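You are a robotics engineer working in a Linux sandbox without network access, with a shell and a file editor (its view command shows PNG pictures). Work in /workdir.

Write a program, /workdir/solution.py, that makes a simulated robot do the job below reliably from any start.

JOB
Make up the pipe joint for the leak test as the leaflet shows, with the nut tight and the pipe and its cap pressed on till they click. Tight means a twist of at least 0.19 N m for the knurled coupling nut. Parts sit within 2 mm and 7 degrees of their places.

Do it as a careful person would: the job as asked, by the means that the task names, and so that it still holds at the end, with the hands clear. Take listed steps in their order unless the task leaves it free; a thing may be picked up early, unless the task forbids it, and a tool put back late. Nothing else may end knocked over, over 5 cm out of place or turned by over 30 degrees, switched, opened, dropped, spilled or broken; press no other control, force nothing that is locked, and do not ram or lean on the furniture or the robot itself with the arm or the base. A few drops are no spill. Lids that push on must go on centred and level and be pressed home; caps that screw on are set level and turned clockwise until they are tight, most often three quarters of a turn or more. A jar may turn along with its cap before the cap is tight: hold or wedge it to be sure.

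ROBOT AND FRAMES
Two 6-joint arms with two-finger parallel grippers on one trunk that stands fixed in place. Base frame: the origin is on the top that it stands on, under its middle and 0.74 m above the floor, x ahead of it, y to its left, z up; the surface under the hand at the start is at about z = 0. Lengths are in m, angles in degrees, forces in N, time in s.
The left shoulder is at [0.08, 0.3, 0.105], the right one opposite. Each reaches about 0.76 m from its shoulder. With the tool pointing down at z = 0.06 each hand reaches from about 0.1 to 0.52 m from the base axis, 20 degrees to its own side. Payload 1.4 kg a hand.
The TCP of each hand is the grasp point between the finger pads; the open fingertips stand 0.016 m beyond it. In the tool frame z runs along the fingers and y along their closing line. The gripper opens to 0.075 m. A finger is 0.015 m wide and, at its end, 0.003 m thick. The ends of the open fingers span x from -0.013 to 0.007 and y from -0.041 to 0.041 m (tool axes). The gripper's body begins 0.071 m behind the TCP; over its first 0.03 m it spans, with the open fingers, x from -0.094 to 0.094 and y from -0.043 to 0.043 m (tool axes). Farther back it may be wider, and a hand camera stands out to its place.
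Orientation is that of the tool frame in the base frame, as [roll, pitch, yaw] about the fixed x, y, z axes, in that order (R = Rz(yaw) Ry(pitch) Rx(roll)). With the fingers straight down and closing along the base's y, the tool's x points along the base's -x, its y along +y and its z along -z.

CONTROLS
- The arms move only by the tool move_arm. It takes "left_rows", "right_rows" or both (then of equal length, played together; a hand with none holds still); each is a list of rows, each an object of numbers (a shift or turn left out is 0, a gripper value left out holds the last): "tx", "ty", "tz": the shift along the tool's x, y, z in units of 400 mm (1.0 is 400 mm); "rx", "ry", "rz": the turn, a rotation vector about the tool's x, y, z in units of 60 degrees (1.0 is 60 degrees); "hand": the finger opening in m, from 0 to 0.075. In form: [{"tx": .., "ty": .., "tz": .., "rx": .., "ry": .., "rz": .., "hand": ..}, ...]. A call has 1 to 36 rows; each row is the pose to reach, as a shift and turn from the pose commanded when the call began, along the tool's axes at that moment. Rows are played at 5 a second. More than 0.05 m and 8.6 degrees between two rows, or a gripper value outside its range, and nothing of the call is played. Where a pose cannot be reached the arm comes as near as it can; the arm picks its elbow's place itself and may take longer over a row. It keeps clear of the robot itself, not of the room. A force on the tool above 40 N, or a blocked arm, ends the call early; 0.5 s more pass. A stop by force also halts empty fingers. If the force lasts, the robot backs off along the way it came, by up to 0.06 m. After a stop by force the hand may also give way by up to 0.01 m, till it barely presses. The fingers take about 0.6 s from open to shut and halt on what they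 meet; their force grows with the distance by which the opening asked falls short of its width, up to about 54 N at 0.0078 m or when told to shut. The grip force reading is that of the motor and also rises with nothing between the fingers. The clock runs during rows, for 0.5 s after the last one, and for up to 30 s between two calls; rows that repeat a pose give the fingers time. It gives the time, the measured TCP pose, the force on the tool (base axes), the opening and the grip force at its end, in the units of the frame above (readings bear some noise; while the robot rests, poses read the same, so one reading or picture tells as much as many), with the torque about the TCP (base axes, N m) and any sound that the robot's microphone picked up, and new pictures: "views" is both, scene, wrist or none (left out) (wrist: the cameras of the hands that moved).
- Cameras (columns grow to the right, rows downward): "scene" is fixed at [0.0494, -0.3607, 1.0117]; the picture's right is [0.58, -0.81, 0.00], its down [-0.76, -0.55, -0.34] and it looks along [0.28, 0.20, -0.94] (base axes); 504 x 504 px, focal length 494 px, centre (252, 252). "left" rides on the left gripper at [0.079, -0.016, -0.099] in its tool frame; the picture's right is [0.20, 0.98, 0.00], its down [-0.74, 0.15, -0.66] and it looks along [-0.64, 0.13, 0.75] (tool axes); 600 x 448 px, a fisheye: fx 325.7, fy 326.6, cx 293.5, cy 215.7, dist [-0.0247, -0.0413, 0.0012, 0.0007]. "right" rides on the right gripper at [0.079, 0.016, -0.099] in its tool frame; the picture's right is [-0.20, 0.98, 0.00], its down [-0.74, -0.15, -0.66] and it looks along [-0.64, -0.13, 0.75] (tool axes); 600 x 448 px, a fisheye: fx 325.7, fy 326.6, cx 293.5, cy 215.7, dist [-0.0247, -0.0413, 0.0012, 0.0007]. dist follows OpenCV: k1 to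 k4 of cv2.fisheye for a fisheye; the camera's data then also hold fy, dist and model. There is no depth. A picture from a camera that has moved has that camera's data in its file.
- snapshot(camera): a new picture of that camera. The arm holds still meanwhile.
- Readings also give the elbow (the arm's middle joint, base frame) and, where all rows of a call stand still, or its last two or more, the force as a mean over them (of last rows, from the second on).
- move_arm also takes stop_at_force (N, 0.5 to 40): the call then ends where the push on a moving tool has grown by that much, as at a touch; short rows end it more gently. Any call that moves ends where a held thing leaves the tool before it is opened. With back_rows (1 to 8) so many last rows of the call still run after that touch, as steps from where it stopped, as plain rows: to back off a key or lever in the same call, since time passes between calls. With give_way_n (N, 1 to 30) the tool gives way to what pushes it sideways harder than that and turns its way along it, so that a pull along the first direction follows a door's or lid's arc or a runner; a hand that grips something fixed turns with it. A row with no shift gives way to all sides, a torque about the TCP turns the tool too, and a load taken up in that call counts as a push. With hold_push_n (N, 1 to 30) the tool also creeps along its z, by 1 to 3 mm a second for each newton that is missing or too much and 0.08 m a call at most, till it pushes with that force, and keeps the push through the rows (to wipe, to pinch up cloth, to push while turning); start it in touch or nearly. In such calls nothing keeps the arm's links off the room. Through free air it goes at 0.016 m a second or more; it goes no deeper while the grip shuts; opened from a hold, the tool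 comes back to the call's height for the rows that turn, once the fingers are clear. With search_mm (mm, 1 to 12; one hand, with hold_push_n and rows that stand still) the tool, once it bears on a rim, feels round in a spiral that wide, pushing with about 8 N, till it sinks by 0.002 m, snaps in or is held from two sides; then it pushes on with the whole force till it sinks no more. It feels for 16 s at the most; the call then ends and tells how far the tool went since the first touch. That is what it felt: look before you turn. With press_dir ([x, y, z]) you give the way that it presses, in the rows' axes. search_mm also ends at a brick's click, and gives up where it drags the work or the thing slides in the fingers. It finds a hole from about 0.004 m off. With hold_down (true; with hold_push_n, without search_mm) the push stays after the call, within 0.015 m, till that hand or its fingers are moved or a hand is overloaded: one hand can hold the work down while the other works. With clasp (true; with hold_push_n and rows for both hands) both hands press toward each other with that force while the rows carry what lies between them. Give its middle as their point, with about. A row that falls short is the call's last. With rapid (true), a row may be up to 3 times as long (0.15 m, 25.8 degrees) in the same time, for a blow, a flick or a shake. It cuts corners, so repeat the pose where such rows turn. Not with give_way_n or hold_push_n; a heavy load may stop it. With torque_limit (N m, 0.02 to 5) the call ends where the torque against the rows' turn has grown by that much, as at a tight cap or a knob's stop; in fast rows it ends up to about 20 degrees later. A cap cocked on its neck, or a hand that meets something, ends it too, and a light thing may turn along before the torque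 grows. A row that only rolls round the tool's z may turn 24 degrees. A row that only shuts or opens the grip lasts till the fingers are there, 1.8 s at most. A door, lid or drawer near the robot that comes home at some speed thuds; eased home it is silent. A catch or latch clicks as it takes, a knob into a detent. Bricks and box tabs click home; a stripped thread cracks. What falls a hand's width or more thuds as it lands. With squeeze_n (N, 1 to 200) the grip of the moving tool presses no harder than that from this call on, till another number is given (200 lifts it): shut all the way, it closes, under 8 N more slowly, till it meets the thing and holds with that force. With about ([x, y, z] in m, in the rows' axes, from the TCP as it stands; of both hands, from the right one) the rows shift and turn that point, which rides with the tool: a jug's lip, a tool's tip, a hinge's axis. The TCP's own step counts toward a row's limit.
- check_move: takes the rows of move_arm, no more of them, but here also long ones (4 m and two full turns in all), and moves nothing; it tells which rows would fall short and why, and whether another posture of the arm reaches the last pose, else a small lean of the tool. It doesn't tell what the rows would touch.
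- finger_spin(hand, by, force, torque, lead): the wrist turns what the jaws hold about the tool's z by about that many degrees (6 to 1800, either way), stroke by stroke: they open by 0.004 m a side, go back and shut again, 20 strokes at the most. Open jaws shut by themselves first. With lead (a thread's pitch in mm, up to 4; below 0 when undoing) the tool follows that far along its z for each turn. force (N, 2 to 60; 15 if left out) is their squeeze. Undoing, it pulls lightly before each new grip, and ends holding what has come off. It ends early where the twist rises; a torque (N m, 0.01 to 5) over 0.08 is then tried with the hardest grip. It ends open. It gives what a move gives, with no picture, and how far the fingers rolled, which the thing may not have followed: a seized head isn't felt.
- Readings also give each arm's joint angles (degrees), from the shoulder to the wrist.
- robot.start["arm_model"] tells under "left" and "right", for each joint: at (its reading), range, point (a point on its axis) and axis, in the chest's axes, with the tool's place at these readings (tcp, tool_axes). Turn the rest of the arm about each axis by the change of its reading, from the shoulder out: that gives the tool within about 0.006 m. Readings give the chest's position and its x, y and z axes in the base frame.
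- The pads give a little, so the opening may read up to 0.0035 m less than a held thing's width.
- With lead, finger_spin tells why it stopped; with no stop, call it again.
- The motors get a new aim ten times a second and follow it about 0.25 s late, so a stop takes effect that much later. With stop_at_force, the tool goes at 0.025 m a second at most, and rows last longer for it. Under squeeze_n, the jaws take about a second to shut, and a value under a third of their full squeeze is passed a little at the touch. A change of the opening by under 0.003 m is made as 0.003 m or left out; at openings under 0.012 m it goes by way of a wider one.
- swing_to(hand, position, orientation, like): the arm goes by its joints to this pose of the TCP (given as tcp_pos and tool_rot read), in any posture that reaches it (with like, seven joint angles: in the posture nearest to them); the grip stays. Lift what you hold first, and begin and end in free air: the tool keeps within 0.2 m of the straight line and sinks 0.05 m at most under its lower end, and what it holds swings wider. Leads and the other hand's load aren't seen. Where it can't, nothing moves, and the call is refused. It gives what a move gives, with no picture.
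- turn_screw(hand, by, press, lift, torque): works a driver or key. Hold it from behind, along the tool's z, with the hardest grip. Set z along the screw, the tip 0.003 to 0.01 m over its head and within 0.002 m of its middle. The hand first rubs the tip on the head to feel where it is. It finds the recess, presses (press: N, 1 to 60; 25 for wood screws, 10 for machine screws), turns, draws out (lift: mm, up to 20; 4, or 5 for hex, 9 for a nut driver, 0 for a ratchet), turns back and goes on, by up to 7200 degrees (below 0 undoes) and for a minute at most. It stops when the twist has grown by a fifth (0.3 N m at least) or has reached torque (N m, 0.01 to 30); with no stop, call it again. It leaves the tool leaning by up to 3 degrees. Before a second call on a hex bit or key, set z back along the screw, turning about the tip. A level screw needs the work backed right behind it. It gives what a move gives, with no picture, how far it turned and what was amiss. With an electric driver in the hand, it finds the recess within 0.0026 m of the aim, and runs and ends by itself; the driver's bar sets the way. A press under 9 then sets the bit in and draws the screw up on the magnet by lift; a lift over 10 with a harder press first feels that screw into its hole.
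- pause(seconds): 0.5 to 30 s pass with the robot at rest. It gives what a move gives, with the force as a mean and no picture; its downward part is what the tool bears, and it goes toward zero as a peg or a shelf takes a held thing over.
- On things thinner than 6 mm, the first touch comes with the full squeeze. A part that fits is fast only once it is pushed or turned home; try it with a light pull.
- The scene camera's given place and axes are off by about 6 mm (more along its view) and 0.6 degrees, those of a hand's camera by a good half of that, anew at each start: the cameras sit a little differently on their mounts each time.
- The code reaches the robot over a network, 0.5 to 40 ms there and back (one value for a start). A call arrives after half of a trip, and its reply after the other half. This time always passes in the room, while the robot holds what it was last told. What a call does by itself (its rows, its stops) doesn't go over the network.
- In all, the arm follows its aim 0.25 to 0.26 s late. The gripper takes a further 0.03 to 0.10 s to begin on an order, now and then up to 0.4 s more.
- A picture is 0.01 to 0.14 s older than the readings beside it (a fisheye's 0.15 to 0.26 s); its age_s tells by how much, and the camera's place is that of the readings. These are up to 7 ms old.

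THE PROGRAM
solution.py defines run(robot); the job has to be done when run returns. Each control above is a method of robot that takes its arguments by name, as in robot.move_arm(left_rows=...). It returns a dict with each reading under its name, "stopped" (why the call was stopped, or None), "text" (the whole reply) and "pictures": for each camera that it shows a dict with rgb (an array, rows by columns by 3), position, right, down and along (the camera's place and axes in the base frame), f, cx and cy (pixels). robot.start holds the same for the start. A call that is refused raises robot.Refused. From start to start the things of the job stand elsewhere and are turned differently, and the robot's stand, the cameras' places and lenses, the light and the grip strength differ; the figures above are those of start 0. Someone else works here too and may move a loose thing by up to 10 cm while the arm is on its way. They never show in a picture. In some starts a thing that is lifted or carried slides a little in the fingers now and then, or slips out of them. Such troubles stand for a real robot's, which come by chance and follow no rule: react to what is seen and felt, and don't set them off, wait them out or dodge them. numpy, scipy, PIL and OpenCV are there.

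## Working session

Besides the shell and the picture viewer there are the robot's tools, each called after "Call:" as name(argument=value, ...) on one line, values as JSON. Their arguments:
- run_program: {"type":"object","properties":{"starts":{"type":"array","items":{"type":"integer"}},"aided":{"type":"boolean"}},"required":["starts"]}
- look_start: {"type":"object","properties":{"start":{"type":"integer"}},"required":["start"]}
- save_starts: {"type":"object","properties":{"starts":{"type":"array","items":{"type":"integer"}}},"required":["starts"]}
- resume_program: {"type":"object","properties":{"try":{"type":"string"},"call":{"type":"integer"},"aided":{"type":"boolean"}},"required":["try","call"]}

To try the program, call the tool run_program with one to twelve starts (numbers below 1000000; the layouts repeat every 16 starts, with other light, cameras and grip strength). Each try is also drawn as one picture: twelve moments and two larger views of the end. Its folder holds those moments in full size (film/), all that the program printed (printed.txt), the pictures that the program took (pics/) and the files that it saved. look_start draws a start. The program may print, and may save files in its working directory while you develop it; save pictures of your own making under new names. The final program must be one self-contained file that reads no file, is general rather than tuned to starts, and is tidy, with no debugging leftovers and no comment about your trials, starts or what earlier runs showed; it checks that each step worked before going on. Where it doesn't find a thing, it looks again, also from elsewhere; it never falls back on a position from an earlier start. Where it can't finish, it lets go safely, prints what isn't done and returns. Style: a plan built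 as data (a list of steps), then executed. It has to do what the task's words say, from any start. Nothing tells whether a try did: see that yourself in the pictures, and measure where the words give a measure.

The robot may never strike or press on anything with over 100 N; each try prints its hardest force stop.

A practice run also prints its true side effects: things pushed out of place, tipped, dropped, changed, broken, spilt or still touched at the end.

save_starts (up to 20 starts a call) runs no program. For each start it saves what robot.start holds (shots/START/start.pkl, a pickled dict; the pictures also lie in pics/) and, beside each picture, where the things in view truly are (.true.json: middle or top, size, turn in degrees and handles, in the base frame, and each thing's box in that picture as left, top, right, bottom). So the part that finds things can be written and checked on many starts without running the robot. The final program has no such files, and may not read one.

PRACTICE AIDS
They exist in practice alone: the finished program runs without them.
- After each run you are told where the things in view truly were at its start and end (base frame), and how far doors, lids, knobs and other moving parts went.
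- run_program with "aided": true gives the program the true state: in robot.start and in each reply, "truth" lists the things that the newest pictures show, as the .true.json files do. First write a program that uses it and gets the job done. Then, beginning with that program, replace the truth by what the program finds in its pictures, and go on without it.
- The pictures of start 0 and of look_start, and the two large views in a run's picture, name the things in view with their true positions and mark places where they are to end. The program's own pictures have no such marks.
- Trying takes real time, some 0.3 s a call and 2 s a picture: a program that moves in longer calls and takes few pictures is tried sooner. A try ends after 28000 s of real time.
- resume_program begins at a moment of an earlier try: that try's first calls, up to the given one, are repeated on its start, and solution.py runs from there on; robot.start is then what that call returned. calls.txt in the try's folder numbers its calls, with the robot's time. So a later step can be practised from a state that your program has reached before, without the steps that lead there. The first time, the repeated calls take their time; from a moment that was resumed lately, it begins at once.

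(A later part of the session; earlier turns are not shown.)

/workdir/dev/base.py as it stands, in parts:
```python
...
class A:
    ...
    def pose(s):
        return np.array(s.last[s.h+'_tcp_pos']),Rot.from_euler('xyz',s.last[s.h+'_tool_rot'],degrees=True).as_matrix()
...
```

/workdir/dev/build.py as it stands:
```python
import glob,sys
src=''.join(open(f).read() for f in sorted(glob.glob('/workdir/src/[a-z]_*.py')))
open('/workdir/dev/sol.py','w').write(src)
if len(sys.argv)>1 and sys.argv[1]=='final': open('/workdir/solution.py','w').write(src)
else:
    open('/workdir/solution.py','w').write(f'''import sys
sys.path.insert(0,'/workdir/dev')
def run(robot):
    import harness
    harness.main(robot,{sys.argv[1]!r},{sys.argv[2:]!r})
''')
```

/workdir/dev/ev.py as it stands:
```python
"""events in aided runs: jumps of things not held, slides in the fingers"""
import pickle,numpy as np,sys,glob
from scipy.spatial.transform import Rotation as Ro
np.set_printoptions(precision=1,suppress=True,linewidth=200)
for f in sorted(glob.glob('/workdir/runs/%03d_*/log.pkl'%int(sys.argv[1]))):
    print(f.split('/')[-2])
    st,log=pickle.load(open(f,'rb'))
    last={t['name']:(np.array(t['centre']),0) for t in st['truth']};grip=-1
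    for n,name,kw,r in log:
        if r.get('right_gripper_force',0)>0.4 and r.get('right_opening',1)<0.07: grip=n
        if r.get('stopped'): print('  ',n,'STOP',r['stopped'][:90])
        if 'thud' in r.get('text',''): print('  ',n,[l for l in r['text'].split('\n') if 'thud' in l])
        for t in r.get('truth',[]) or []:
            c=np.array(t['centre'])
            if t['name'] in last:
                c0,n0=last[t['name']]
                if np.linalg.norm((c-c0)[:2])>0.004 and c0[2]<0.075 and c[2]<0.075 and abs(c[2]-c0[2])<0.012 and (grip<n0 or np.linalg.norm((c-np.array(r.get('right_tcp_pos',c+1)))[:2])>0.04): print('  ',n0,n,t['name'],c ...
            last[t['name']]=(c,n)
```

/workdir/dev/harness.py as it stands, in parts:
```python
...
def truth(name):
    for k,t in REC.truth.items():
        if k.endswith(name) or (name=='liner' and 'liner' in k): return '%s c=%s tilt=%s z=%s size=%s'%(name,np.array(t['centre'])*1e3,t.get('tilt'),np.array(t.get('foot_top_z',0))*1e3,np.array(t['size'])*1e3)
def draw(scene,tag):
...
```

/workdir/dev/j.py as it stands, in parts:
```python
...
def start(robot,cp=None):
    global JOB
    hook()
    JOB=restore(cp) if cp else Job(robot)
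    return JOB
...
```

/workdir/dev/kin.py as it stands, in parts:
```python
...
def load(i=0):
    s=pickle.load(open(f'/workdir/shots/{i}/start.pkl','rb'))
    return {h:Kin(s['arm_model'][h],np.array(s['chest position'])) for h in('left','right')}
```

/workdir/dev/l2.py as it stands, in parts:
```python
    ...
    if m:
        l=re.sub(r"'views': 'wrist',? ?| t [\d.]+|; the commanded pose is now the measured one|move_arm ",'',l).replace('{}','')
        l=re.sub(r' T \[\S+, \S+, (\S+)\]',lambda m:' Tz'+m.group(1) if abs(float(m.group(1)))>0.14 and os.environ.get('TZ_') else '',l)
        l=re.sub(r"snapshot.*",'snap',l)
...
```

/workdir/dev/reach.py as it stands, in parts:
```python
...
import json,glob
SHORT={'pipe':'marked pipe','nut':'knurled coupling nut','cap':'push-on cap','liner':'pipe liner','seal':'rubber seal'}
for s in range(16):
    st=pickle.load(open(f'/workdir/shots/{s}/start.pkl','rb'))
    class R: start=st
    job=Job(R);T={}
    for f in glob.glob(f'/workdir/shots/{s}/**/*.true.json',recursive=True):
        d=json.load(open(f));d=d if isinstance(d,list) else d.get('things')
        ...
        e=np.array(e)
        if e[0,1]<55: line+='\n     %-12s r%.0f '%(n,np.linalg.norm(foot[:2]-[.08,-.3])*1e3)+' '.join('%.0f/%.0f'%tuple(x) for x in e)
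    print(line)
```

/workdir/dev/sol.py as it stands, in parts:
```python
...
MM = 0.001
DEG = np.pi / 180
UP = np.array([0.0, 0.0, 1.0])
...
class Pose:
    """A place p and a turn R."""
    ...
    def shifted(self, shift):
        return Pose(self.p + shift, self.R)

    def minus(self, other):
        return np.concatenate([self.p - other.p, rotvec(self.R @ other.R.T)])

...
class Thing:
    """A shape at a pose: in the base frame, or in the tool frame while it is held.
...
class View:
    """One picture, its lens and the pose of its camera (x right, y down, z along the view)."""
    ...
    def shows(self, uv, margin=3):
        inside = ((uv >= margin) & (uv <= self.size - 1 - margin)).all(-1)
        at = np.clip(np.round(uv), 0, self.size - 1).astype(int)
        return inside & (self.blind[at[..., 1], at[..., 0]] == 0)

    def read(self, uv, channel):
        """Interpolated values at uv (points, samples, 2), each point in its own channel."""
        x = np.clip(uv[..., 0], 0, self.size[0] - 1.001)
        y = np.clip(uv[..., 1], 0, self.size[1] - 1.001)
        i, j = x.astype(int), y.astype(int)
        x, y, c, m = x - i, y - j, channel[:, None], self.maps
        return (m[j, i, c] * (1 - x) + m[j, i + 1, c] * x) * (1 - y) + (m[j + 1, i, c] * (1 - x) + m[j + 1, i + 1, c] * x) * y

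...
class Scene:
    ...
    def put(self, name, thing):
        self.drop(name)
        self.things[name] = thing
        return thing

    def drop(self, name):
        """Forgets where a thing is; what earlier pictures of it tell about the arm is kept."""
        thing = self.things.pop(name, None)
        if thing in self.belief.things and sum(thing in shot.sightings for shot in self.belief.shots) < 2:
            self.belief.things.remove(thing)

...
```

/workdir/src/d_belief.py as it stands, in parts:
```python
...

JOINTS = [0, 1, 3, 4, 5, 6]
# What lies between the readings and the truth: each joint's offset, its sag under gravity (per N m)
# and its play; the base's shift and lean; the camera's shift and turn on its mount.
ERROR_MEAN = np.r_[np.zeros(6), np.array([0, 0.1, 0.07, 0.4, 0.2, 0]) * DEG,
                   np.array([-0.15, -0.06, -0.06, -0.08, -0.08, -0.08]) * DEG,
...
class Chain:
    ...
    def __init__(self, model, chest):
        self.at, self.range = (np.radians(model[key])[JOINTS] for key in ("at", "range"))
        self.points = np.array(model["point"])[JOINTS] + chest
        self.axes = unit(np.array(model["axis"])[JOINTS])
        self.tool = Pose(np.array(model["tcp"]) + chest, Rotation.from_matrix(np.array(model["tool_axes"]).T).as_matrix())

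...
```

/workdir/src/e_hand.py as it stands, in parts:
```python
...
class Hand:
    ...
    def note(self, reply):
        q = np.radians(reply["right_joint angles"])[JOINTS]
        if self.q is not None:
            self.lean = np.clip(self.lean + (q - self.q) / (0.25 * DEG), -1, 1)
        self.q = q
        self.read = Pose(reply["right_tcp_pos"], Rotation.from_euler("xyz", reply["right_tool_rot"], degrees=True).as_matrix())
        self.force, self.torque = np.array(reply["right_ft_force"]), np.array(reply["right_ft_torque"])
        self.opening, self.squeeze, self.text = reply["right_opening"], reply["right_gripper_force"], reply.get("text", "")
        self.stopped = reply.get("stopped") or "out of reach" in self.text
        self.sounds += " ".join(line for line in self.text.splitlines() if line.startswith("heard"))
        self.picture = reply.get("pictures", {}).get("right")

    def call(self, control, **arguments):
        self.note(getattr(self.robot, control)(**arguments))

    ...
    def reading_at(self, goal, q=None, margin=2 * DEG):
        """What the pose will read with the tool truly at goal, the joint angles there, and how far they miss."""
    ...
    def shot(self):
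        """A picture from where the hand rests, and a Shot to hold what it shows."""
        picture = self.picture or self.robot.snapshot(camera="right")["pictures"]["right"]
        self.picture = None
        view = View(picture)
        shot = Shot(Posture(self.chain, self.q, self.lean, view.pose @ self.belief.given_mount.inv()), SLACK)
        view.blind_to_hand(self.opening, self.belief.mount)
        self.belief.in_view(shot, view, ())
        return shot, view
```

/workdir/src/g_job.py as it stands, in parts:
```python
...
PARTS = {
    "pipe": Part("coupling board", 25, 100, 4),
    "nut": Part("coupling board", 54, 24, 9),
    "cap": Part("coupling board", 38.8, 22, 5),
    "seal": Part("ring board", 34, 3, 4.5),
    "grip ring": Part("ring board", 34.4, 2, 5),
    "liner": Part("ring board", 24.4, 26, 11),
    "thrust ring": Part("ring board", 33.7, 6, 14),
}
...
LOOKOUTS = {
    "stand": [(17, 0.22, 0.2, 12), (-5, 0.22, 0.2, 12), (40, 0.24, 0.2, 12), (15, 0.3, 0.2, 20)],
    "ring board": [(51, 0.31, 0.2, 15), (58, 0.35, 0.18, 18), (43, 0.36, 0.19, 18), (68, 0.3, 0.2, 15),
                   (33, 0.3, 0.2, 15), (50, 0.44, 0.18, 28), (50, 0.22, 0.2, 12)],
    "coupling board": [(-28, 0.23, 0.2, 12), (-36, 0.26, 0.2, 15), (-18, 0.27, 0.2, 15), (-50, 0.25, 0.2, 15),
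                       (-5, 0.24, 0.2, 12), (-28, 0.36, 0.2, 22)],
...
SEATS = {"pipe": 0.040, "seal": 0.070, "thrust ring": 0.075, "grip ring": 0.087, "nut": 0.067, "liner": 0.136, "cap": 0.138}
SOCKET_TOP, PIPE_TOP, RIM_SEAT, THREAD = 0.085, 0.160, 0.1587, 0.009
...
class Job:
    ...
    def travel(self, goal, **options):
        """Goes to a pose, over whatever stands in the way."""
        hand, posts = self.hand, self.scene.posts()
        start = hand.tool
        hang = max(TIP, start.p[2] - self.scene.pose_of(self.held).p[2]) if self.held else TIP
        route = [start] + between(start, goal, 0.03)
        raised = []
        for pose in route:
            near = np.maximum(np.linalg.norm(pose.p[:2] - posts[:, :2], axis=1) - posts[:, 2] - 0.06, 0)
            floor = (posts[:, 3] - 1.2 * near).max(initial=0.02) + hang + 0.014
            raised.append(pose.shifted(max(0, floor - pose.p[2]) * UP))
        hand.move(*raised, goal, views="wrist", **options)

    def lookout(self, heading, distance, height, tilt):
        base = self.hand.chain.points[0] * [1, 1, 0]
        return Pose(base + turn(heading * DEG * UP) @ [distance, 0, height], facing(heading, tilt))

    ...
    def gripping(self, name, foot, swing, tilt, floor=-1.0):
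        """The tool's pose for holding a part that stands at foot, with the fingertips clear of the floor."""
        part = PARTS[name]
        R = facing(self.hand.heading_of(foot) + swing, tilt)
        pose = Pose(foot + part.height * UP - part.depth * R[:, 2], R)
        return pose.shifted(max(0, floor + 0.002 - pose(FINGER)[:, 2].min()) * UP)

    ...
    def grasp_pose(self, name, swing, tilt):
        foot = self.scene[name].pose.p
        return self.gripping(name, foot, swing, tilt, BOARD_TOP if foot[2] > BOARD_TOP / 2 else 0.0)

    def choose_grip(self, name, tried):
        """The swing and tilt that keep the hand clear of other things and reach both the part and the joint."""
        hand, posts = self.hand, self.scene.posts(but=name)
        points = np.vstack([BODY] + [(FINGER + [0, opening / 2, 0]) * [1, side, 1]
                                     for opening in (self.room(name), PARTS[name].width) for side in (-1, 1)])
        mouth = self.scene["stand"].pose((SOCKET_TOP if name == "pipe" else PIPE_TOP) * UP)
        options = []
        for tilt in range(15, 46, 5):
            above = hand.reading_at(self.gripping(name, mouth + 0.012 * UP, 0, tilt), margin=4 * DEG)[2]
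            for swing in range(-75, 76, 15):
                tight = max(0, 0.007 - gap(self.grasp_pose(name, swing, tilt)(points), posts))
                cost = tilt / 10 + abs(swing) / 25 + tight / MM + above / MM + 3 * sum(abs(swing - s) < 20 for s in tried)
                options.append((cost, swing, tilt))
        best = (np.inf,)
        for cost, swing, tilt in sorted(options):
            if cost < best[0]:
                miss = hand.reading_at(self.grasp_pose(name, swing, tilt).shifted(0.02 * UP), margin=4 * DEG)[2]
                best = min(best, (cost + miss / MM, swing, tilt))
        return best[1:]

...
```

```bash
cd /workdir; python - <<'E'
import re
def sub(f,a,b,n=1):
    s=open(f).read(); assert a in s,(f,a); open(f,'w').write(s.replace(a,b))
for f in ('src/g_job.py','src/h_joint.py'):
    s=open(f).read(); s=s.replace(', views="wrist"',''); open(f,'w').write(s)
sub('src/d_belief.py','''        self.points = np.array(model["point"])''','''        self.range[2, 0] = LEAST_BEND
        self.points = np.array(model["point"])''')
sub('src/d_belief.py','''JOINTS = [0, 1, 3, 4, 5, 6]
''','''JOINTS = [0, 1, 3, 4, 5, 6]
# With its elbow straighter than this, the arm sways.
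LEAST_BEND = 48 * DEG
''')
sub('src/e_hand.py','''        self.picture = reply.get("pictures", {}).get("right")
''','')
sub('src/e_hand.py','''        """A picture from where the hand rests, and a Shot to hold what it shows."""
        picture = self.picture or self.robot.snapshot(camera="right")["pictures"]["right"]
        self.picture = None
        view = View(picture)
''','''        """A picture from where the hand comes to rest, and a Shot to hold what it shows."""
        for _ in range(8):
            before = self.read
            self.call("pause", seconds=0.5)
            if np.linalg.norm(self.read.minus(before) * [1, 1, 1, 0.1, 0.1, 0.1]) < 0.5 * MM:
                break
        view = View(self.robot.snapshot(camera="right")["pictures"]["right"])
''')
sub('src/g_job.py','shifted(0.02 * UP), margin=4 * DEG)[2]','shifted(0.03 * UP), margin=4 * DEG)[2]')
sub('src/g_job.py','best = min(best, (cost + miss / MM, swing, tilt))','best = min(best, (cost + 3 * miss / MM, swing, tilt))')
E
grep -n "views" src/*; python dev/build.py j.go 0 9; cd dev; cat > reach2.py <<'E'
from harness import *
import json,glob
SHORT={'pipe':'marked pipe','nut':'knurled coupling nut','cap':'push-on cap','liner':'pipe liner','seal':'rubber seal'}
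for s in range(16):
    st=pickle.load(open(f'/workdir/shots/{s}/start.pkl','rb'))
    class R: start=st
    job=Job(R);T={}
    for f in glob.glob(f'/workdir/shots/{s}/**/*.true.json',recursive=True):
        d=json.load(open(f));d=d if isinstance(d,list) else d.get('things')
        for t in d: T[t['name']]=t
    line=f'{s:2d} '
    st=[t for n,t in T.items() if 'stand' in n][0]
    job.scene.put('stand',Thing('stand',Pose([st['centre'][0]-.013,st['centre'][1],0])))
    for n in PARTS:
        t=T.get(SHORT.get(n,n))
        if t: job.scene.put(n,Thing(n,Pose(np.r_[t['centre'][:2],t['foot_top_z'][0]])))
    for n in ('pipe','seal','thrust ring','grip ring','nut','liner','cap'):
        if n not in job.scene: continue
        sw,ti=job.choose_grip(n,[])
        g=job.grasp_pose(n,sw,ti)
        q=job.hand.reading_at(g.shifted(.03*UP))
        a=job.hand.reading_at(job.gripping(n,job.scene['stand'].pose((PIPE_TOP+.012)*UP),0,ti))
        b=job.hand.reading_at(job.gripping(n,job.scene['stand'].pose((SEATS[n])*UP),0,ti))
        line+='%s %d,%d e%.0f m%.0f/%.0f/%.0f | '%(n[:4],sw,ti,q[1][2]/DEG,q[2]*1e3,a[2]*1e3,b[2]*1e3)
        job.scene.drop(n)
    print(line)
for k,v in LOOKOUTS.items(): print(k,[ '%.0f/%.0f'%(r[1][2]/DEG,r[2]*1e3) for r in (job.hand.reading_at(job.lookout(*l)) for l in v)])
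E
python reach2.py
```

```text
 0 pipe 0,15 e53 m0/28/0 | seal 0,15 e70 m0/0/0 | thru 0,25 e60 m0/0/0 | grip 0,25 e63 m0/0/0 | nut 0,15 e108 m0/0/0 | line 0,35 e56 m0/0/0 | cap 0,15 e86 m0/0/0 | 
 1 pipe 0,15 e53 m0/28/0 | seal 0,15 e70 m0/0/0 | thru 0,25 e63 m0/0/0 | grip 0,25 e63 m0/0/0 | nut 0,15 e108 m0/0/0 | line 0,30 e58 m0/0/0 | cap 0,15 e97 m0/0/0 | 
 2 pipe 0,20 e60 m0/15/0 | seal 0,15 e70 m0/0/0 | thru 0,25 e63 m0/0/0 | grip 0,25 e63 m0/0/0 | nut 0,15 e106 m0/0/0 | line 0,30 e58 m0/0/0 | cap 0,15 e93 m0/0/0 | 
 3 pipe 0,15 e83 m0/31/0 | seal 0,15 e91 m0/0/0 | thru -15,15 e63 m0/0/0 | grip 0,15 e73 m0/0/0 | nut 0,15 e108 m0/0/0 | line 0,20 e59 m0/0/0 | cap 0,15 e107 m0/0/0 | 
 4 pipe 0,20 e60 m0/15/0 | seal 0,15 e70 m0/0/0 | thru 0,25 e63 m0/0/0 | grip 0,25 e63 m0/0/0 | nut 0,15 e101 m0/0/0 | line 0,35 e64 m0/0/0 | cap 0,15 e81 m0/0/0 | 
 5 pipe 0,20 e61 m0/15/0 | seal 0,15 e70 m0/0/0 | thru 0,25 e63 m0/0/0 | grip 0,25 e63 m0/0/0 | nut 0,15 e97 m0/0/0 | line 0,25 e52 m0/0/0 | cap 0,15 e96 m0/0/0 | 
 6 pipe 0,15 e67 m0/27/0 | seal 0,15 e82 m0/0/0 | thru 0,20 e64 m0/0/0 | grip 0,15 e58 m0/0/0 | nut 0,15 e108 m0/0/0 | line 0,25 e58 m0/0/0 | cap 0,15 e95 m0/0/0 | 
 7 pipe 0,15 e65 m0/27/0 | seal 0,15 e82 m0/0/0 | thru 0,20 e64 m0/0/0 | grip 0,15 e58 m0/0/0 | nut 0,15 e103 m0/0/0 | line 0,20 e57 m0/0/0 | cap 0,15 e97 m0/0/0 | 
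 8 pipe 0,15 e75 m0/27/0 | seal 0,15 e82 m0/0/0 | thru 0,20 e64 m0/0/0 | grip 0,15 e58 m0/0/0 | nut -15,15 e119 m0/0/0 | line 0,30 e61 m0/0/0 | cap 0,15 e110 m0/0/0 | 
 9 pipe 0,20 e61 m0/15/0 | seal 0,15 e70 m0/0/0 | thru 0,25 e63 m0/0/0 | grip 0,25 e63 m0/0/0 | nut 0,15 e86 m0/0/0 | line 0,35 e56 m0/0/0 | cap 0,15 e86 m0/0/0 | 
10 pipe 0,20 e60 m0/15/0 | seal 0,15 e70 m0/0/0 | thru 0,30 e63 m0/0/0 | grip 0,25 e63 m0/0/0 | nut 0,15 e102 m0/0/0 | line 0,35 e57 m0/0/0 | cap 0,15 e83 m0/0/0 | 
11 pipe 0,15 e59 m0/28/0 | seal 0,15 e70 m0/0/0 | thru 0,25 e63 m0/0/0 | grip 0,25 e63 m0/0/0 | nut 0,15 e93 m0/0/0 | line 0,40 e58 m0/0/0 | cap 0,15 e110 m0/0/0 | 
12 pipe 0,15 e73 m0/27/0 | seal 0,15 e82 m0/0/0 | thru 0,20 e64 m0/0/0 | grip 0,15 e58 m0/0/0 | nut 0,15 e104 m0/0/0 | line 0,30 e61 m0/0/0 | cap 0,15 e101 m0/0/0 | 
13 pipe 0,20 e63 m0/15/0 | seal 0,15 e67 m0/0/0 | thru 0,25 e59 m0/0/0 | grip 0,25 e58 m0/0/0 | nut 0,15 e97 m0/0/0 | line 0,40 e64 m0/0/0 | cap 0,15 e83 m0/0/0 | 
14 pipe 0,20 e61 m0/15/0 | seal 0,15 e70 m0/0/0 | thru 0,25 e63 m0/0/0 | grip 0,25 e63 m0/0/0 | nut 0,15 e93 m0/0/0 | line 0,30 e55 m0/0/0 | cap 0,15 e81 m0/0/0 | 
15 pipe 0,15 e55 m0/28/0 | seal 0,15 e70 m0/0/0 | thru 0,25 e63 m0/0/0 | grip 0,25 e62 m0/0/0 | nut 0,15 e106 m0/0/0 | line 0,30 e52 m0/0/0 | cap 0,15 e83 m0/0/0 | 
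stand ['94/0', '94/0', '90/0', '86/0']
ring board ['78/0', '77/0', '71/0', '80/0', '80/0', '64/0', '94/0']
coupling board ['92/0', '89/0', '87/0', '91/0', '90/0', '73/0']
```

Call:
run_program(starts=[1,6,7,8,9,10,11,12,13,14,15,18], aided=true)

```text
start 1: the program ran to its end; ended at 308 s after 216 calls; force stops 0; side effects: cf thrust on the floor; cf pipe is still touched; picture: runs/040_start1/film.png
truly, at the start (base frame, m): fitting stand middle [0.38, -0.2, 0.043], turned -90.0 degrees; rubber seal middle [0.35, 0.04, 0.023], turned -90.0 degrees; thrust ring middle [0.35, 0.12, 0.022], turned -90.0 degrees; grip ring middle [0.44, 0.04, 0.023], turned -90.0 degrees; pipe liner middle [0.407, 0.112, 0.022], turned -146.0 degrees; marked pipe middle [0.424, -0.535, 0.068], turned -95.0 degrees; knurled coupling nut middle [0.342, -0.452, 0.029], turned -95.0 degrees; push-on cap middle [0.345, -0.526, 0.031], turned 75.0 degrees; coupling board middle [0.378, -0.491, 0.014], turned -95.0 degrees; ring board middle [0.395, 0.08, 0.012], turned -90.0 degrees
truly, at the end (base frame, m): fitting stand middle [0.38, -0.2, 0.043], turned -90.0 degrees; rubber seal middle [0.367, -0.199, 0.156], turned -127.0 degrees; thrust ring middle [-0.503, -0.75, -0.723], turned -92.0 degrees; grip ring middle [0.44, 0.04, 0.023], turned -90.0 degrees; pipe liner middle [0.407, 0.112, 0.022], turned -146.0 degrees; marked pipe middle [0.367, -0.2, 0.1], turned -42.0 degrees; knurled coupling nut middle [0.342, -0.452, 0.029], turned -95.0 degrees; push-on cap middle [0.345, -0.526, 0.031], turned 75.0 degrees; ring board middle [0.395, 0.08, 0.012], turned -90.0 degrees; pipe joint leaflet middle [0.614, -0.18, 0.133], turned -89.0 degrees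; coupling board middle [0.378, -0.491, 0.014], turned -95.0 degrees
TROUBLE 3 the thrust ring slipped out

start 6: the program ran to its end; ended at 760 s after 520 calls; force stops 0; side effects: none; picture: runs/040_start6/film.png
truly, at the start (base frame, m): fitting stand middle [0.33, -0.2, 0.043], turned -90.0 degrees; rubber seal middle [0.3, 0.04, 0.023], turned -90.0 degrees; thrust ring middle [0.3, 0.12, 0.022], turned -90.0 degrees; grip ring middle [0.39, 0.04, 0.023], turned -90.0 degrees; pipe liner middle [0.375, 0.107, 0.022], turned -166.0 degrees; marked pipe middle [0.397, -0.519, 0.068], turned -95.0 degrees; knurled coupling nut middle [0.319, -0.487, 0.029], turned -45.0 degrees; push-on cap middle [0.404, -0.439, 0.031], turned -95.0 degrees; coupling board middle [0.35, -0.475, 0.014], turned -95.0 degrees; pipe joint leaflet middle [0.584, -0.161, 0.133], turned -89.0 degrees; ring board middle [0.345, 0.08, 0.012], turned -90.0 degrees
truly, at the end (base frame, m): fitting stand middle [0.33, -0.2, 0.043], turned -90.0 degrees; rubber seal middle [0.317, -0.2, 0.073], turned -122.0 degrees; thrust ring middle [0.317, -0.199, 0.081], turned -126.0 degrees; grip ring middle [0.317, -0.2, 0.093], turned -114.0 degrees; pipe liner middle [0.317, -0.2, 0.15], turned 179.0 degrees; marked pipe middle [0.317, -0.2, 0.1], turned -42.0 degrees; knurled coupling nut middle [0.317, -0.2, 0.088], turned 10.0 degrees; push-on cap middle [0.317, -0.2, 0.161], turned -53.0 degrees; ring board middle [0.345, 0.08, 0.012], turned -90.0 degrees; coupling board middle [0.35, -0.475, 0.014], turned -95.0 degrees; pipe joint leaflet middle [0.584, -0.161, 0.133], turned -89.0 degrees

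start 7: the program ran to its end; ended at 832 s after 567 calls; force stops 0; side effects: none; picture: runs/040_start7/film.png
truly, at the start (base frame, m): fitting stand middle [0.33, -0.2, 0.043], turned -90.0 degrees; rubber seal middle [0.3, 0.04, 0.023], turned -90.0 degrees; thrust ring middle [0.3, 0.12, 0.022], turned -90.0 degrees; grip ring middle [0.39, 0.04, 0.023], turned -90.0 degrees; pipe liner middle [0.364, 0.087, 0.022], turned -6.0 degrees; marked pipe middle [0.405, -0.516, 0.068], turned -86.0 degrees; knurled coupling nut middle [0.315, -0.521, 0.029], turned -86.0 degrees; push-on cap middle [0.399, -0.436, 0.031], turned -86.0 degrees; coupling board middle [0.352, -0.48, 0.014], turned -86.0 degrees; ring board middle [0.345, 0.08, 0.012], turned -90.0 degrees
truly, at the end (base frame, m): fitting stand middle [0.33, -0.2, 0.043], turned -90.0 degrees; rubber seal middle [0.318, -0.2, 0.073], turned -152.0 degrees; thrust ring middle [0.317, -0.2, 0.081], turned -129.0 degrees; grip ring middle [0.317, -0.2, 0.093], turned -111.0 degrees; pipe liner middle [0.317, -0.2, 0.15], turned -47.0 degrees; marked pipe middle [0.317, -0.2, 0.1], turned -28.0 degrees; knurled coupling nut middle [0.317, -0.2, 0.088], turned -23.0 degrees; push-on cap middle [0.317, -0.2, 0.161], turned -42.0 degrees; ring board middle [0.347, 0.079, 0.012], turned -90.0 degrees; coupling board middle [0.352, -0.48, 0.014], turned -86.0 degrees; pipe joint leaflet middle [0.567, -0.164, 0.133], turned -89.0 degrees

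start 8: the program ran to its end; ended at 512 s after 372 calls; force stops 0; side effects: none; picture: runs/040_start8/film.png
truly, at the start (base frame, m): fitting stand middle [0.33, -0.2, 0.043], turned -90.0 degrees; rubber seal middle [0.3, 0.04, 0.023], turned -90.0 degrees; thrust ring middle [0.3, 0.12, 0.022], turned -90.0 degrees; grip ring middle [0.39, 0.04, 0.023], turned -90.0 degrees; pipe liner middle [0.39, 0.12, 0.022], turned -90.0 degrees; marked pipe middle [0.361, -0.534, 0.068], turned -101.0 degrees; knurled coupling nut middle [0.286, -0.444, 0.029], turned -100.0 degrees; push-on cap middle [0.289, -0.514, 0.031], turned -42.0 degrees; coupling board middle [0.319, -0.485, 0.014], turned -101.0 degrees; ring board middle [0.345, 0.08, 0.012], turned -90.0 degrees
truly, at the end (base frame, m): fitting stand middle [0.33, -0.2, 0.043], turned -90.0 degrees; rubber seal middle [0.318, -0.199, 0.161], turned -143.0 degrees; thrust ring middle [0.302, 0.117, 0.022], turned -89.0 degrees; grip ring middle [0.393, 0.039, 0.023], turned -89.0 degrees; pipe liner middle [0.392, 0.119, 0.022], turned -89.0 degrees; marked pipe middle [0.317, -0.2, 0.1], turned -41.0 degrees; push-on cap middle [0.289, -0.513, 0.031], turned -42.0 degrees; ring board middle [0.348, 0.078, 0.012], turned -89.0 degrees; pipe joint leaflet middle [0.569, -0.164, 0.133], turned -91.0 degrees
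TROUBLE 3 the thrust ring could not be picked up

start 9: the program ran to its end; ended at 813 s after 547 calls; force stops 0; side effects: none; picture: runs/040_start9/film.png
truly, at the start (base frame, m): fitting stand middle [0.38, -0.2, 0.043], turned -90.0 degrees; rubber seal middle [0.35, 0.04, 0.023], turned -90.0 degrees; thrust ring middle [0.35, 0.12, 0.022], turned -90.0 degrees; grip ring middle [0.44, 0.04, 0.023], turned -90.0 degrees; pipe liner middle [0.44, 0.12, 0.022], turned -90.0 degrees; marked pipe middle [0.444, -0.514, 0.068], turned -88.0 degrees; knurled coupling nut middle [0.433, -0.436, 0.029], turned 16.0 degrees; push-on cap middle [0.388, -0.532, 0.031], turned 94.0 degrees; coupling board middle [0.393, -0.476, 0.014], turned -88.0 degrees; ring board middle [0.395, 0.08, 0.012], turned -90.0 degrees
truly, at the end (base frame, m): fitting stand middle [0.38, -0.2, 0.043], turned -90.0 degrees; rubber seal middle [0.367, -0.2, 0.073], turned -123.0 degrees; thrust ring middle [0.368, -0.2, 0.081], turned -129.0 degrees; grip ring middle [0.367, -0.2, 0.094], turned -123.0 degrees; pipe liner middle [0.367, -0.2, 0.15], turned -121.0 degrees; marked pipe middle [0.367, -0.2, 0.1], turned -39.0 degrees; knurled coupling nut middle [0.367, -0.2, 0.088], turned 60.0 degrees; push-on cap middle [0.367, -0.2, 0.161], turned 151.0 degrees; ring board middle [0.395, 0.079, 0.012], turned -90.0 degrees; coupling board middle [0.393, -0.476, 0.014], turned -88.0 degrees; pipe joint leaflet middle [0.621, -0.234, 0.133], turned -93.0 degrees

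start 10: the program ran to its end; ended at 787 s after 518 calls; force stops 0; side effects: none; picture: runs/040_start10/film.png
truly, at the start (base frame, m): fitting stand middle [0.38, -0.2, 0.043], turned -90.0 degrees; rubber seal middle [0.35, 0.04, 0.023], turned -90.0 degrees; thrust ring middle [0.387, 0.127, 0.014], turned -35.0 degrees; grip ring middle [0.44, 0.04, 0.023], turned -90.0 degrees; pipe liner middle [0.44, 0.12, 0.022], turned -90.0 degrees; marked pipe middle [0.445, -0.52, 0.068], turned -90.0 degrees; knurled coupling nut middle [0.338, -0.498, 0.029], turned -12.0 degrees; push-on cap middle [0.445, -0.44, 0.031], turned -90.0 degrees; coupling board middle [0.395, -0.48, 0.014], turned -90.0 degrees; ring board middle [0.395, 0.08, 0.012], turned -90.0 degrees
truly, at the end (base frame, m): fitting stand middle [0.38, -0.2, 0.043], turned -90.0 degrees; rubber seal middle [0.367, -0.2, 0.073], turned -125.0 degrees; thrust ring middle [0.368, -0.2, 0.081], turned -44.0 degrees; grip ring middle [0.368, -0.2, 0.094], turned -164.0 degrees; pipe liner middle [0.367, -0.2, 0.15], turned -93.0 degrees; marked pipe middle [0.367, -0.2, 0.1], turned -39.0 degrees; knurled coupling nut middle [0.367, -0.2, 0.088], turned 45.0 degrees; push-on cap middle [0.367, -0.2, 0.161], turned -49.0 degrees; ring board middle [0.395, 0.08, 0.012], turned -90.0 degrees; coupling board middle [0.395, -0.48, 0.014], turned -90.0 degrees; pipe joint leaflet middle [0.628, -0.161, 0.133], turned -90.0 degrees

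start 11: the program ran to its end; ended at 911 s after 597 calls; force stops 0; side effects: none; picture: runs/040_start11/film.png
truly, at the start (base frame, m): fitting stand middle [0.38, -0.2, 0.043], turned -90.0 degrees; rubber seal middle [0.35, 0.04, 0.023], turned -90.0 degrees; thrust ring middle [0.35, 0.12, 0.022], turned -90.0 degrees; grip ring middle [0.44, 0.04, 0.023], turned -90.0 degrees; pipe liner middle [0.453, 0.136, 0.022], turned -65.0 degrees; marked pipe middle [0.425, -0.511, 0.068], turned -69.0 degrees; knurled coupling nut middle [0.359, -0.529, 0.029], turned 3.0 degrees; push-on cap middle [0.339, -0.44, 0.031], turned 56.0 degrees; coupling board middle [0.364, -0.491, 0.014], turned -69.0 degrees; ring board middle [0.395, 0.08, 0.012], turned -90.0 degrees
truly, at the end (base frame, m): fitting stand middle [0.38, -0.2, 0.043], turned -90.0 degrees; rubber seal middle [0.367, -0.2, 0.073], turned -121.0 degrees; thrust ring middle [0.367, -0.2, 0.082], turned -122.0 degrees; grip ring middle [0.367, -0.2, 0.094], turned -122.0 degrees; pipe liner middle [0.367, -0.2, 0.15], turned -93.0 degrees; marked pipe middle [0.367, -0.2, 0.1], turned -22.0 degrees; knurled coupling nut middle [0.367, -0.2, 0.088], turned 63.0 degrees; push-on cap middle [0.367, -0.2, 0.161], turned 99.0 degrees; ring board middle [0.395, 0.08, 0.012], turned -90.0 degrees; coupling board middle [0.364, -0.491, 0.014], turned -70.0 degrees; pipe joint leaflet middle [0.607, -0.199, 0.133], turned -90.0 degrees

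start 12: the program ran to its end; ended at 764 s after 514 calls; force stops 0; side effects: none; picture: runs/040_start12/film.png
truly, at the start (base frame, m): fitting stand middle [0.33, -0.2, 0.043], turned -90.0 degrees; rubber seal middle [0.3, 0.04, 0.023], turned -90.0 degrees; thrust ring middle [0.3, 0.12, 0.022], turned -90.0 degrees; grip ring middle [0.39, 0.04, 0.023], turned -90.0 degrees; pipe liner middle [0.39, 0.12, 0.022], turned -90.0 degrees; marked pipe middle [0.382, -0.51, 0.068], turned -92.0 degrees; knurled coupling nut middle [0.308, -0.523, 0.029], turned -128.0 degrees; push-on cap middle [0.385, -0.43, 0.031], turned -92.0 degrees; coupling board middle [0.334, -0.468, 0.014], turned -92.0 degrees; ring board middle [0.345, 0.08, 0.012], turned -90.0 degrees
truly, at the end (base frame, m): fitting stand middle [0.33, -0.2, 0.043], turned -90.0 degrees; rubber seal middle [0.318, -0.2, 0.073], turned -124.0 degrees; thrust ring middle [0.317, -0.2, 0.081], turned -130.0 degrees; grip ring middle [0.317, -0.2, 0.094], turned -122.0 degrees; pipe liner middle [0.317, -0.2, 0.15], turned -122.0 degrees; marked pipe middle [0.317, -0.2, 0.1], turned -38.0 degrees; knurled coupling nut middle [0.317, -0.2, 0.088], turned -63.0 degrees; push-on cap middle [0.317, -0.2, 0.161], turned -49.0 degrees; ring board middle [0.345, 0.079, 0.012], turned -90.0 degrees; coupling board middle [0.333, -0.467, 0.014], turned -92.0 degrees; pipe joint leaflet middle [0.571, -0.25, 0.133], turned -86.0 degrees

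start 13: the program ran to its end; ended at 142 s after 104 calls; force stops 0; side effects: none; picture: runs/040_start13/film.png
truly, at the start (base frame, m): fitting stand middle [0.38, -0.2, 0.043], turned -90.0 degrees; rubber seal middle [0.349, 0.051, 0.023], turned -89.0 degrees; thrust ring middle [0.347, 0.131, 0.022], turned -89.0 degrees; grip ring middle [0.439, 0.054, 0.023], turned -89.0 degrees; pipe liner middle [0.437, 0.134, 0.022], turned -89.0 degrees; marked pipe middle [0.433, -0.526, 0.068], turned -98.0 degrees; knurled coupling nut middle [0.337, -0.531, 0.029], turned -157.0 degrees; push-on cap middle [0.444, -0.446, 0.031], turned -98.0 degrees; coupling board middle [0.389, -0.479, 0.014], turned -98.0 degrees; ring board middle [0.393, 0.093, 0.012], turned -89.0 degrees
truly, at the end (base frame, m): fitting stand middle [0.38, -0.2, 0.043], turned -90.0 degrees; rubber seal middle [0.366, -0.186, 0.148], turned -160.0 degrees; thrust ring middle [0.347, 0.131, 0.022], turned -89.0 degrees; grip ring middle [0.439, 0.054, 0.023], turned -89.0 degrees; pipe liner middle [0.437, 0.134, 0.022], turned -89.0 degrees; marked pipe middle [0.367, -0.2, 0.1], turned -48.0 degrees; knurled coupling nut middle [0.337, -0.531, 0.029], turned -157.0 degrees; push-on cap middle [0.444, -0.447, 0.031], turned -98.0 degrees; ring board middle [0.393, 0.093, 0.012], turned -89.0 degrees; pipe joint leaflet middle [0.635, -0.186, 0.133], turned -90.0 degrees; coupling board middle [0.389, -0.48, 0.014], turned -98.0 degrees
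TROUBLE 2 the seal slipped out

start 14: the program ran to its end; ended at 779 s after 519 calls; force stops 0; side effects: none; picture: runs/040_start14/film.png
truly, at the start (base frame, m): fitting stand middle [0.38, -0.2, 0.043], turned -90.0 degrees; rubber seal middle [0.35, 0.04, 0.023], turned -90.0 degrees; thrust ring middle [0.35, 0.12, 0.022], turned -90.0 degrees; grip ring middle [0.44, 0.04, 0.023], turned -90.0 degrees; pipe liner middle [0.426, 0.103, 0.022], turned 140.0 degrees; marked pipe middle [0.433, -0.533, 0.068], turned -100.0 degrees; knurled coupling nut middle [0.353, -0.535, 0.029], turned 63.0 degrees; push-on cap middle [0.446, -0.454, 0.031], turned -100.0 degrees; coupling board middle [0.39, -0.485, 0.014], turned -100.0 degrees; ring board middle [0.395, 0.08, 0.012], turned -90.0 degrees
truly, at the end (base frame, m): fitting stand middle [0.38, -0.2, 0.043], turned -90.0 degrees; rubber seal middle [0.367, -0.2, 0.073], turned -122.0 degrees; thrust ring middle [0.367, -0.2, 0.081], turned -126.0 degrees; grip ring middle [0.367, -0.2, 0.093], turned -115.0 degrees; pipe liner middle [0.367, -0.2, 0.15], turned 110.0 degrees; marked pipe middle [0.367, -0.2, 0.1], turned -48.0 degrees; knurled coupling nut middle [0.367, -0.2, 0.088], turned 121.0 degrees; push-on cap middle [0.367, -0.2, 0.161], turned -58.0 degrees; ring board middle [0.395, 0.08, 0.012], turned -90.0 degrees; coupling board middle [0.39, -0.485, 0.014], turned -100.0 degrees; pipe joint leaflet middle [0.626, -0.231, 0.133], turned -87.0 degrees

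start 15: the program ran to its end; ended at 812 s after 544 calls; force stops 0; side effects: none; picture: runs/040_start15/film.png
truly, at the start (base frame, m): fitting stand middle [0.38, -0.2, 0.043], turned -90.0 degrees; rubber seal middle [0.35, 0.04, 0.023], turned -90.0 degrees; thrust ring middle [0.35, 0.12, 0.022], turned -90.0 degrees; grip ring middle [0.44, 0.04, 0.023], turned -90.0 degrees; pipe liner middle [0.441, 0.096, 0.022], turned -143.0 degrees; marked pipe middle [0.438, -0.502, 0.068], turned -99.0 degrees; knurled coupling nut middle [0.339, -0.47, 0.029], turned 84.0 degrees; push-on cap middle [0.451, -0.423, 0.031], turned -99.0 degrees; coupling board middle [0.395, -0.455, 0.014], turned -99.0 degrees; ring board middle [0.395, 0.08, 0.012], turned -90.0 degrees; pipe joint leaflet middle [0.619, -0.184, 0.133], turned -89.0 degrees
truly, at the end (base frame, m): fitting stand middle [0.38, -0.2, 0.043], turned -90.0 degrees; rubber seal middle [0.367, -0.2, 0.073], turned -122.0 degrees; thrust ring middle [0.367, -0.2, 0.081], turned -122.0 degrees; grip ring middle [0.367, -0.2, 0.094], turned -165.0 degrees; pipe liner middle [0.366, -0.2, 0.15], turned 143.0 degrees; marked pipe middle [0.367, -0.2, 0.1], turned -55.0 degrees; knurled coupling nut middle [0.367, -0.2, 0.088], turned 134.0 degrees; push-on cap middle [0.367, -0.2, 0.161], turned -64.0 degrees; ring board middle [0.395, 0.08, 0.012], turned -90.0 degrees; coupling board middle [0.395, -0.455, 0.014], turned -99.0 degrees; pipe joint leaflet middle [0.619, -0.184, 0.133], turned -89.0 degrees

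start 18: the program ran to its end; ended at 728 s after 491 calls; force stops 0; side effects: none; picture: runs/040_start18/film.png
truly, at the start (base frame, m): fitting stand middle [0.38, -0.2, 0.043], turned -90.0 degrees; rubber seal middle [0.35, 0.04, 0.023], turned -90.0 degrees; thrust ring middle [0.35, 0.12, 0.022], turned -90.0 degrees; grip ring middle [0.44, 0.04, 0.023], turned -90.0 degrees; pipe liner middle [0.402, 0.117, 0.022], turned -114.0 degrees; marked pipe middle [0.449, -0.509, 0.068], turned -89.0 degrees; knurled coupling nut middle [0.358, -0.436, 0.029], turned -89.0 degrees; push-on cap middle [0.37, -0.517, 0.031], turned 31.0 degrees; coupling board middle [0.399, -0.47, 0.014], turned -89.0 degrees; ring board middle [0.395, 0.08, 0.012], turned -90.0 degrees
truly, at the end (base frame, m): fitting stand middle [0.38, -0.2, 0.043], turned -90.0 degrees; rubber seal middle [0.367, -0.2, 0.073], turned -123.0 degrees; thrust ring middle [0.366, -0.2, 0.081], turned -126.0 degrees; grip ring middle [0.367, -0.2, 0.094], turned -115.0 degrees; pipe liner middle [0.367, -0.2, 0.15], turned -138.0 degrees; marked pipe middle [0.367, -0.2, 0.1], turned -43.0 degrees; knurled coupling nut middle [0.367, -0.2, 0.088], turned -47.0 degrees; push-on cap middle [0.367, -0.2, 0.161], turned 85.0 degrees; ring board middle [0.395, 0.08, 0.012], turned -90.0 degrees; coupling board middle [0.399, -0.47, 0.014], turned -89.0 degrees; pipe joint leaflet middle [0.626, -0.212, 0.133], turned -91.0 degrees
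```

```bash
cd /workdir/dev; python - <<'E'
s=open('l2.py').read()
s=s.replace("""    if m:
        l=re.sub(r"'views'""","""    if m and re.match(r'#\\d+ (pause|snapshot)',l) and 'heard' not in l: 
        if 'snapshot' in l and out: out[-1]+=' @%d'%n
        continue
    if m:
        l=re.sub(r"'views'""")
open('l2.py','w').write(s)
E
python ev.py 40; python l2.py 40_1 | sed -n '/===== 2/,$p' | cut -c1-200
```

```text
040_start1
   214 STOP stopped in row 18 (right hand): the held thing left the tool; the commanded pose is now th
   214 ['heard: thud, thud, thud, thud']
   215 ['heard: thud']
   215 216 thrust ring [-502. -738. -723.] [-503. -746. -723.] tilt 90
040_start10
040_start11
040_start12
040_start13
040_start14
040_start15
040_start18
040_start6
040_start7
040_start8
040_start9
===== 2 lay the seal on the pipe
#72 9 z206.9 F-1,-2,-1 o36.9/0 @74 | sta.66/40 pip1.00/43
  > find ring board -> True
  > find seal -> True
  > find grip ring -> False
  > find liner -> True
  > find thrust ring -> False
#75 6 z190.7 F1,-2,0 o36.9/0 @77 | sta.72/11 sea1.00/84 lin1.00/16
  > find grip ring -> True
  > find thrust ring -> True
  > choose_grip seal -> (0, 15)
#78 8 z80.6 F-1,-2,-1 o36.9/0 @80 | sea.86/118 lin1.00/68 gri.96/60 thr.69/45
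#81 11 h48.0 z60.8 F-0,0,-0 o47.9/0 @83 | sea.81/129 lin.95/70 gri1.00/21 thr.83/20
#84 14 z39.4 F-1,-1,-0 o47.9/0 @86 | sea.83/141 lin.91/72
#87 9 z38.9 F-0,0,-0 o47.9/0 @89 | sea.86/147 lin.90/71
#90 9 z38.6 F-2,-1,-0 o47.9/0 @92 | sea.85/139 lin.91/72
  > straddle seal 0 15 -> True
#93 4 h31.0 z39.1 F-2,-0,-1 o32.5/10
#94 2 h37.5 z39.2 F1,0,0 o37.6/0
#95 3 h32.8 z39.2 F0,0,1 o33.1/3
#96 2 h37.5 z39.2 F0,-1,-1 o37.0/0
#97 3 h33.0 z39.2 F0,-1,0 o33.1/1
#98 12 z56.0 F-0,1,-1 o33.1/1 @100 | sea.67/115 seal loc [ .7 -.1 6.4] tilt 1.5 foot [ 59.8 234.0 36.7] T(349 40 z37 t1 y-90)
  > pick seal -> None
#101 16 z187.8 F1,-0,1 o33.1/1 @103 | pip.87/109 sea.68/119 seal loc [.7 .2 6.3] tilt .2 foot [ .2 .5 173.8 ] T(367 -200 z173 t1 y-123)
#104 13 z175.9 F1,1,-1 o33.1/0 @106 | pip.82/100 sea.68/119 seal loc [.7 .2 6.3] tilt .3 foot [ -.5 -.4 161.8] T(367 -201 z161 t1 y-123)
#107 9 z175.4 F-0,0,-1 o33.1/1 @109 | pip.89/109 sea.68/119 seal loc [.7 .2 6.3] tilt .2 foot [ .3 .5 161.6] T(367 -200 z161 t1 y-123)
#110 9 z175.0 F-1,0,-0 o33.1/1 @112 | pip.86/105 sea.68/119 seal loc [.7 .2 6.3] tilt .1 foot [ .0 -.6 161.0] T(368 -201 z161 t1 y-123)
#113 9 z177.0 F0,0,1 o33.1/1 @115 | pip.83/99 sea.68/119 seal loc [.7 .2 6.3] tilt .2 foot [ -.1 .1 162.9] T(367 -200 z162 t1 y-122)
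#116 12 z173.0 F0,-0,0 o33.1/0 @118 | pip.92/113 sea.68/119 seal loc [.7 .2 6.3] tilt .2 foot [ .2 .7 159.0] T(368 -199 z158 t1 y-122)
#119 4 h46.0 z173.0 F0,-0,0 o46.2/0 @121 | sta.72/116 pip.88/114 lin.85/35 gri1.00/57 sea.83/140 TIPS [ .1 .5 15.0]sealT(368 -199 z158 t1 y-122)
  > seal_on_rim [-0.2   0.63] T(368 -199 z158 t1 y-122)
#122 5 z202.4 F2,0,2 o46.2/0 @124 | sta.76/110 pip.94/102 nut.92/11 lin.86/32 gri1.00/52 thr.68/36 sea.92/121 @126 | sta.74/108 pip.96/104 nut1.00/13 lin.86/32 gri1.00/52 thr.68/36 sea.77/105
  > seal_on_rim [-0.28  0.44] T(368 -199 z158 t1 y-122)
    pipeT(367 -200 z40 t0 y-42) sealT(368 -199 z158 t1 y-122)
== checkpoint 2 call 126
===== 3 push the seal home with the thrust ring
  > choose_grip thrust ring -> (0, 20)
#127 16 z94.9 F-2,-3,-1 o46.2/0 @129 | lin1.00/64 gri1.00/105 thr.77/140
#130 11 h47.7 z75.2 F-1,-2,-0 o46.2/0 @132 | lin.98/60 gri1.00/112 thr.74/144
#133 15 z47.6 F-2,-4,-0 o46.2/0 @135 | lin1.00/20 gri1.00/119 thr.70/152
#136 9 z47.6 F2,4,-0 o46.2/0 @139 | lin1.00/20 gri1.00/119 thr.74/154
#140 9 z50.8 F-1,-2,-0 o46.2/0 @142 | lin1.00/24 gri1.00/119 thr.74/159
  > straddle thrust ring 0 20 -> False
#143 4 h47.7 z50.9 F-1,-2,-0 o46.2/0
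#144 5 z79.9 F-0,-1,-0 o46.2/0
#145 4 h75.0 z79.9 F-1,-2,-0 o75.0/0
#146 11 z207.6 F1,1,1 o75.0/0 @148 | sta.58/34 pip1.00/30 sea1.00/31
  > find ring board -> True
  > find grip ring -> True
  > find liner -> True
  > find thrust ring -> True
#149 5 z190.2 F-1,-0,-1 o75.0/0 @152 | sta.71/9 gri1.00/60 lin1.00/45 thr.49/45
  > choose_grip thrust ring -> (30, 20)
#153 9 z102.4 F0,1,0 o75.0/0 @155 | gri1.00/82 lin1.00/80 thr.23/42
  > straddle thrust ring 30 20 -> False
#156 4 h47.7 z101.0 F-1,-1,-1 o48.0/0
#157 5 z128.9 F-0,-0,-2 o48.0/0
#158 4 h75.0 z129.1 F2,0,-1 o75.0/0
#159 10 z206.7 F1,1,1 o75.0/0 @161 | sta.55/31 pip1.00/29 sea1.00/13
  > find ring board -> True
  > find grip ring -> True
  > find liner -> True
  > find thrust ring -> True
#162 5 z189.7 F1,1,1 o75.0/0 @164 | sta.78/12 gri1.00/58 lin1.00/45 thr.47/43
  > choose_grip thrust ring -> (-30, 20)
#165 9 z102.9 F-1,-4,-2 o75.0/0 @167 | gri1.00/90 lin1.00/73 thr.72/124
#168 12 h47.7 z72.2 F-1,0,-2 o48.0/0 @170 | gri1.00/95 lin1.00/35 thr.70/138
#171 15 z49.5 F-0,-1,1 o48.0/0 @173 | gri.98/97 lin1.00/35 thr.67/144
#174 9 z45.4 F0,-1,-0 o48.0/0 @176 | gri.97/89 lin1.00/33 thr.65/140
#177 9 z48.0 F-1,-1,-0 o48.0/0 @179 | gri.99/99 lin1.00/34 thr.68/147
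  > straddle thrust ring -30 20 -> True
#180 4 h0.0 z48.1 F-0,-1,-0 o32.5/54
#181 17 z73.1 F-0,-0,-1 o32.5/54 @183 | thr.70/151 thrust ring loc [-.0 -.1 13.5] tilt .3 foot [ 86.3 309.6 41.1] T(349 120 z41 t0 y-90)
  > pick thrust ring -> None
#184 16 z203.5 F1,0,0 o32.5/54 @186 | pip.92/93 thr.62/135 thrust ring loc [-.0 -.1 13.5] tilt .4 foot [ 1.1 .1 178.6] T(368 -199 z178 t0 y-98)
#187 13 z192.1 F0,0,-0 o32.5/54 @189 | pip.93/89 thr.62/135 thrust ring loc [-.0 -.1 13.5] tilt .2 foot [ .3 .2 167.6] T(367 -200 z167 t0 y-98)
#190 9 z191.6 F-1,-1,-2 o32.5/54 @192 | pip.90/88 thr.62/135 thrust ring loc [-.0 -.1 13.5] tilt .1 foot [ -.4 .4 167.2] T(366 -200 z167 t0 y-98)
#193 11 z188.3 F-1,-0,-1 o32.5/54 @195 | pip.89/88 thr.62/135 thrust ring loc [-.0 -.1 13.5] tilt .5 foot [ .1 .2 163.6] T(367 -200 z163 t0 y-98)
#196 31 z180.0 F0,1,19 o32.5/54 @198 | pip.80/76 thr.62/135 thrust ring loc [-.0 -.1 13.5] tilt .9 foot [ -1.6 -.5 16.1] T(365 -201 z159 t0 y-98)
#199 29 z183.9 F0,-0,1 o32.5/54 @201 | pip.85/80 thr.62/135 thrust ring loc [-.0 -.1 13.5] tilt .2 foot [ -1.5 -.6 159.9] T(366 -201 z159 t1 y-98)
#202 10 z184.4 F0,-0,-1 o32.5/54 @204 | pip.81/82 thr.62/135 thrust ring loc [-.0 -.1 13.5] tilt .2 foot [ -.7 -.4 16.1] T(366 -201 z159 t1 y-98)
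#205 9 z185.6 F0,0,-1 o32.5/54 @207 | pip.87/89 thr.62/135 thrust ring loc [-.0 -.1 13.5] tilt .2 foot [ -.6 .5 161.3] T(366 -199 z161 t0 y-98)
#208 9 z186.2 F0,0,-0 o32.5/54 @210 | pip.81/82 thr.62/135 thrust ring loc [-.0 -.1 13.5] tilt .3 foot [ -.2 -.0 161.8 ] T(367 -200 z161 t1 y-98)
#211 15 z183.9 F-1,-0,1 o32.5/54 @213 | pip.82/84 thr.62/135 thrust ring loc [-.0 -.1 13.5] tilt 1.2 foot [ 1.0 -.0 159.9] T(368 -200 z159 t2 y-98)
#214 36 z184.9 F1,-0,1 o0.0/41 heard: thud, thud, thud, thud | stopped in row 18 (right hand): the held thing left the tool
#215 pause {'seconds': 0.5} z184.9 F0,-1,2 o0.0/41 heard: thud @216 | pip.97/71 thr.62/135 thrust ring loc [-.0 -.1 13.5] tilt .6 foot [ -6.7 -.0 16.6] T(-503 -746 z-743 t90 y88)
TROUBLE the thrust ring slipped out
```

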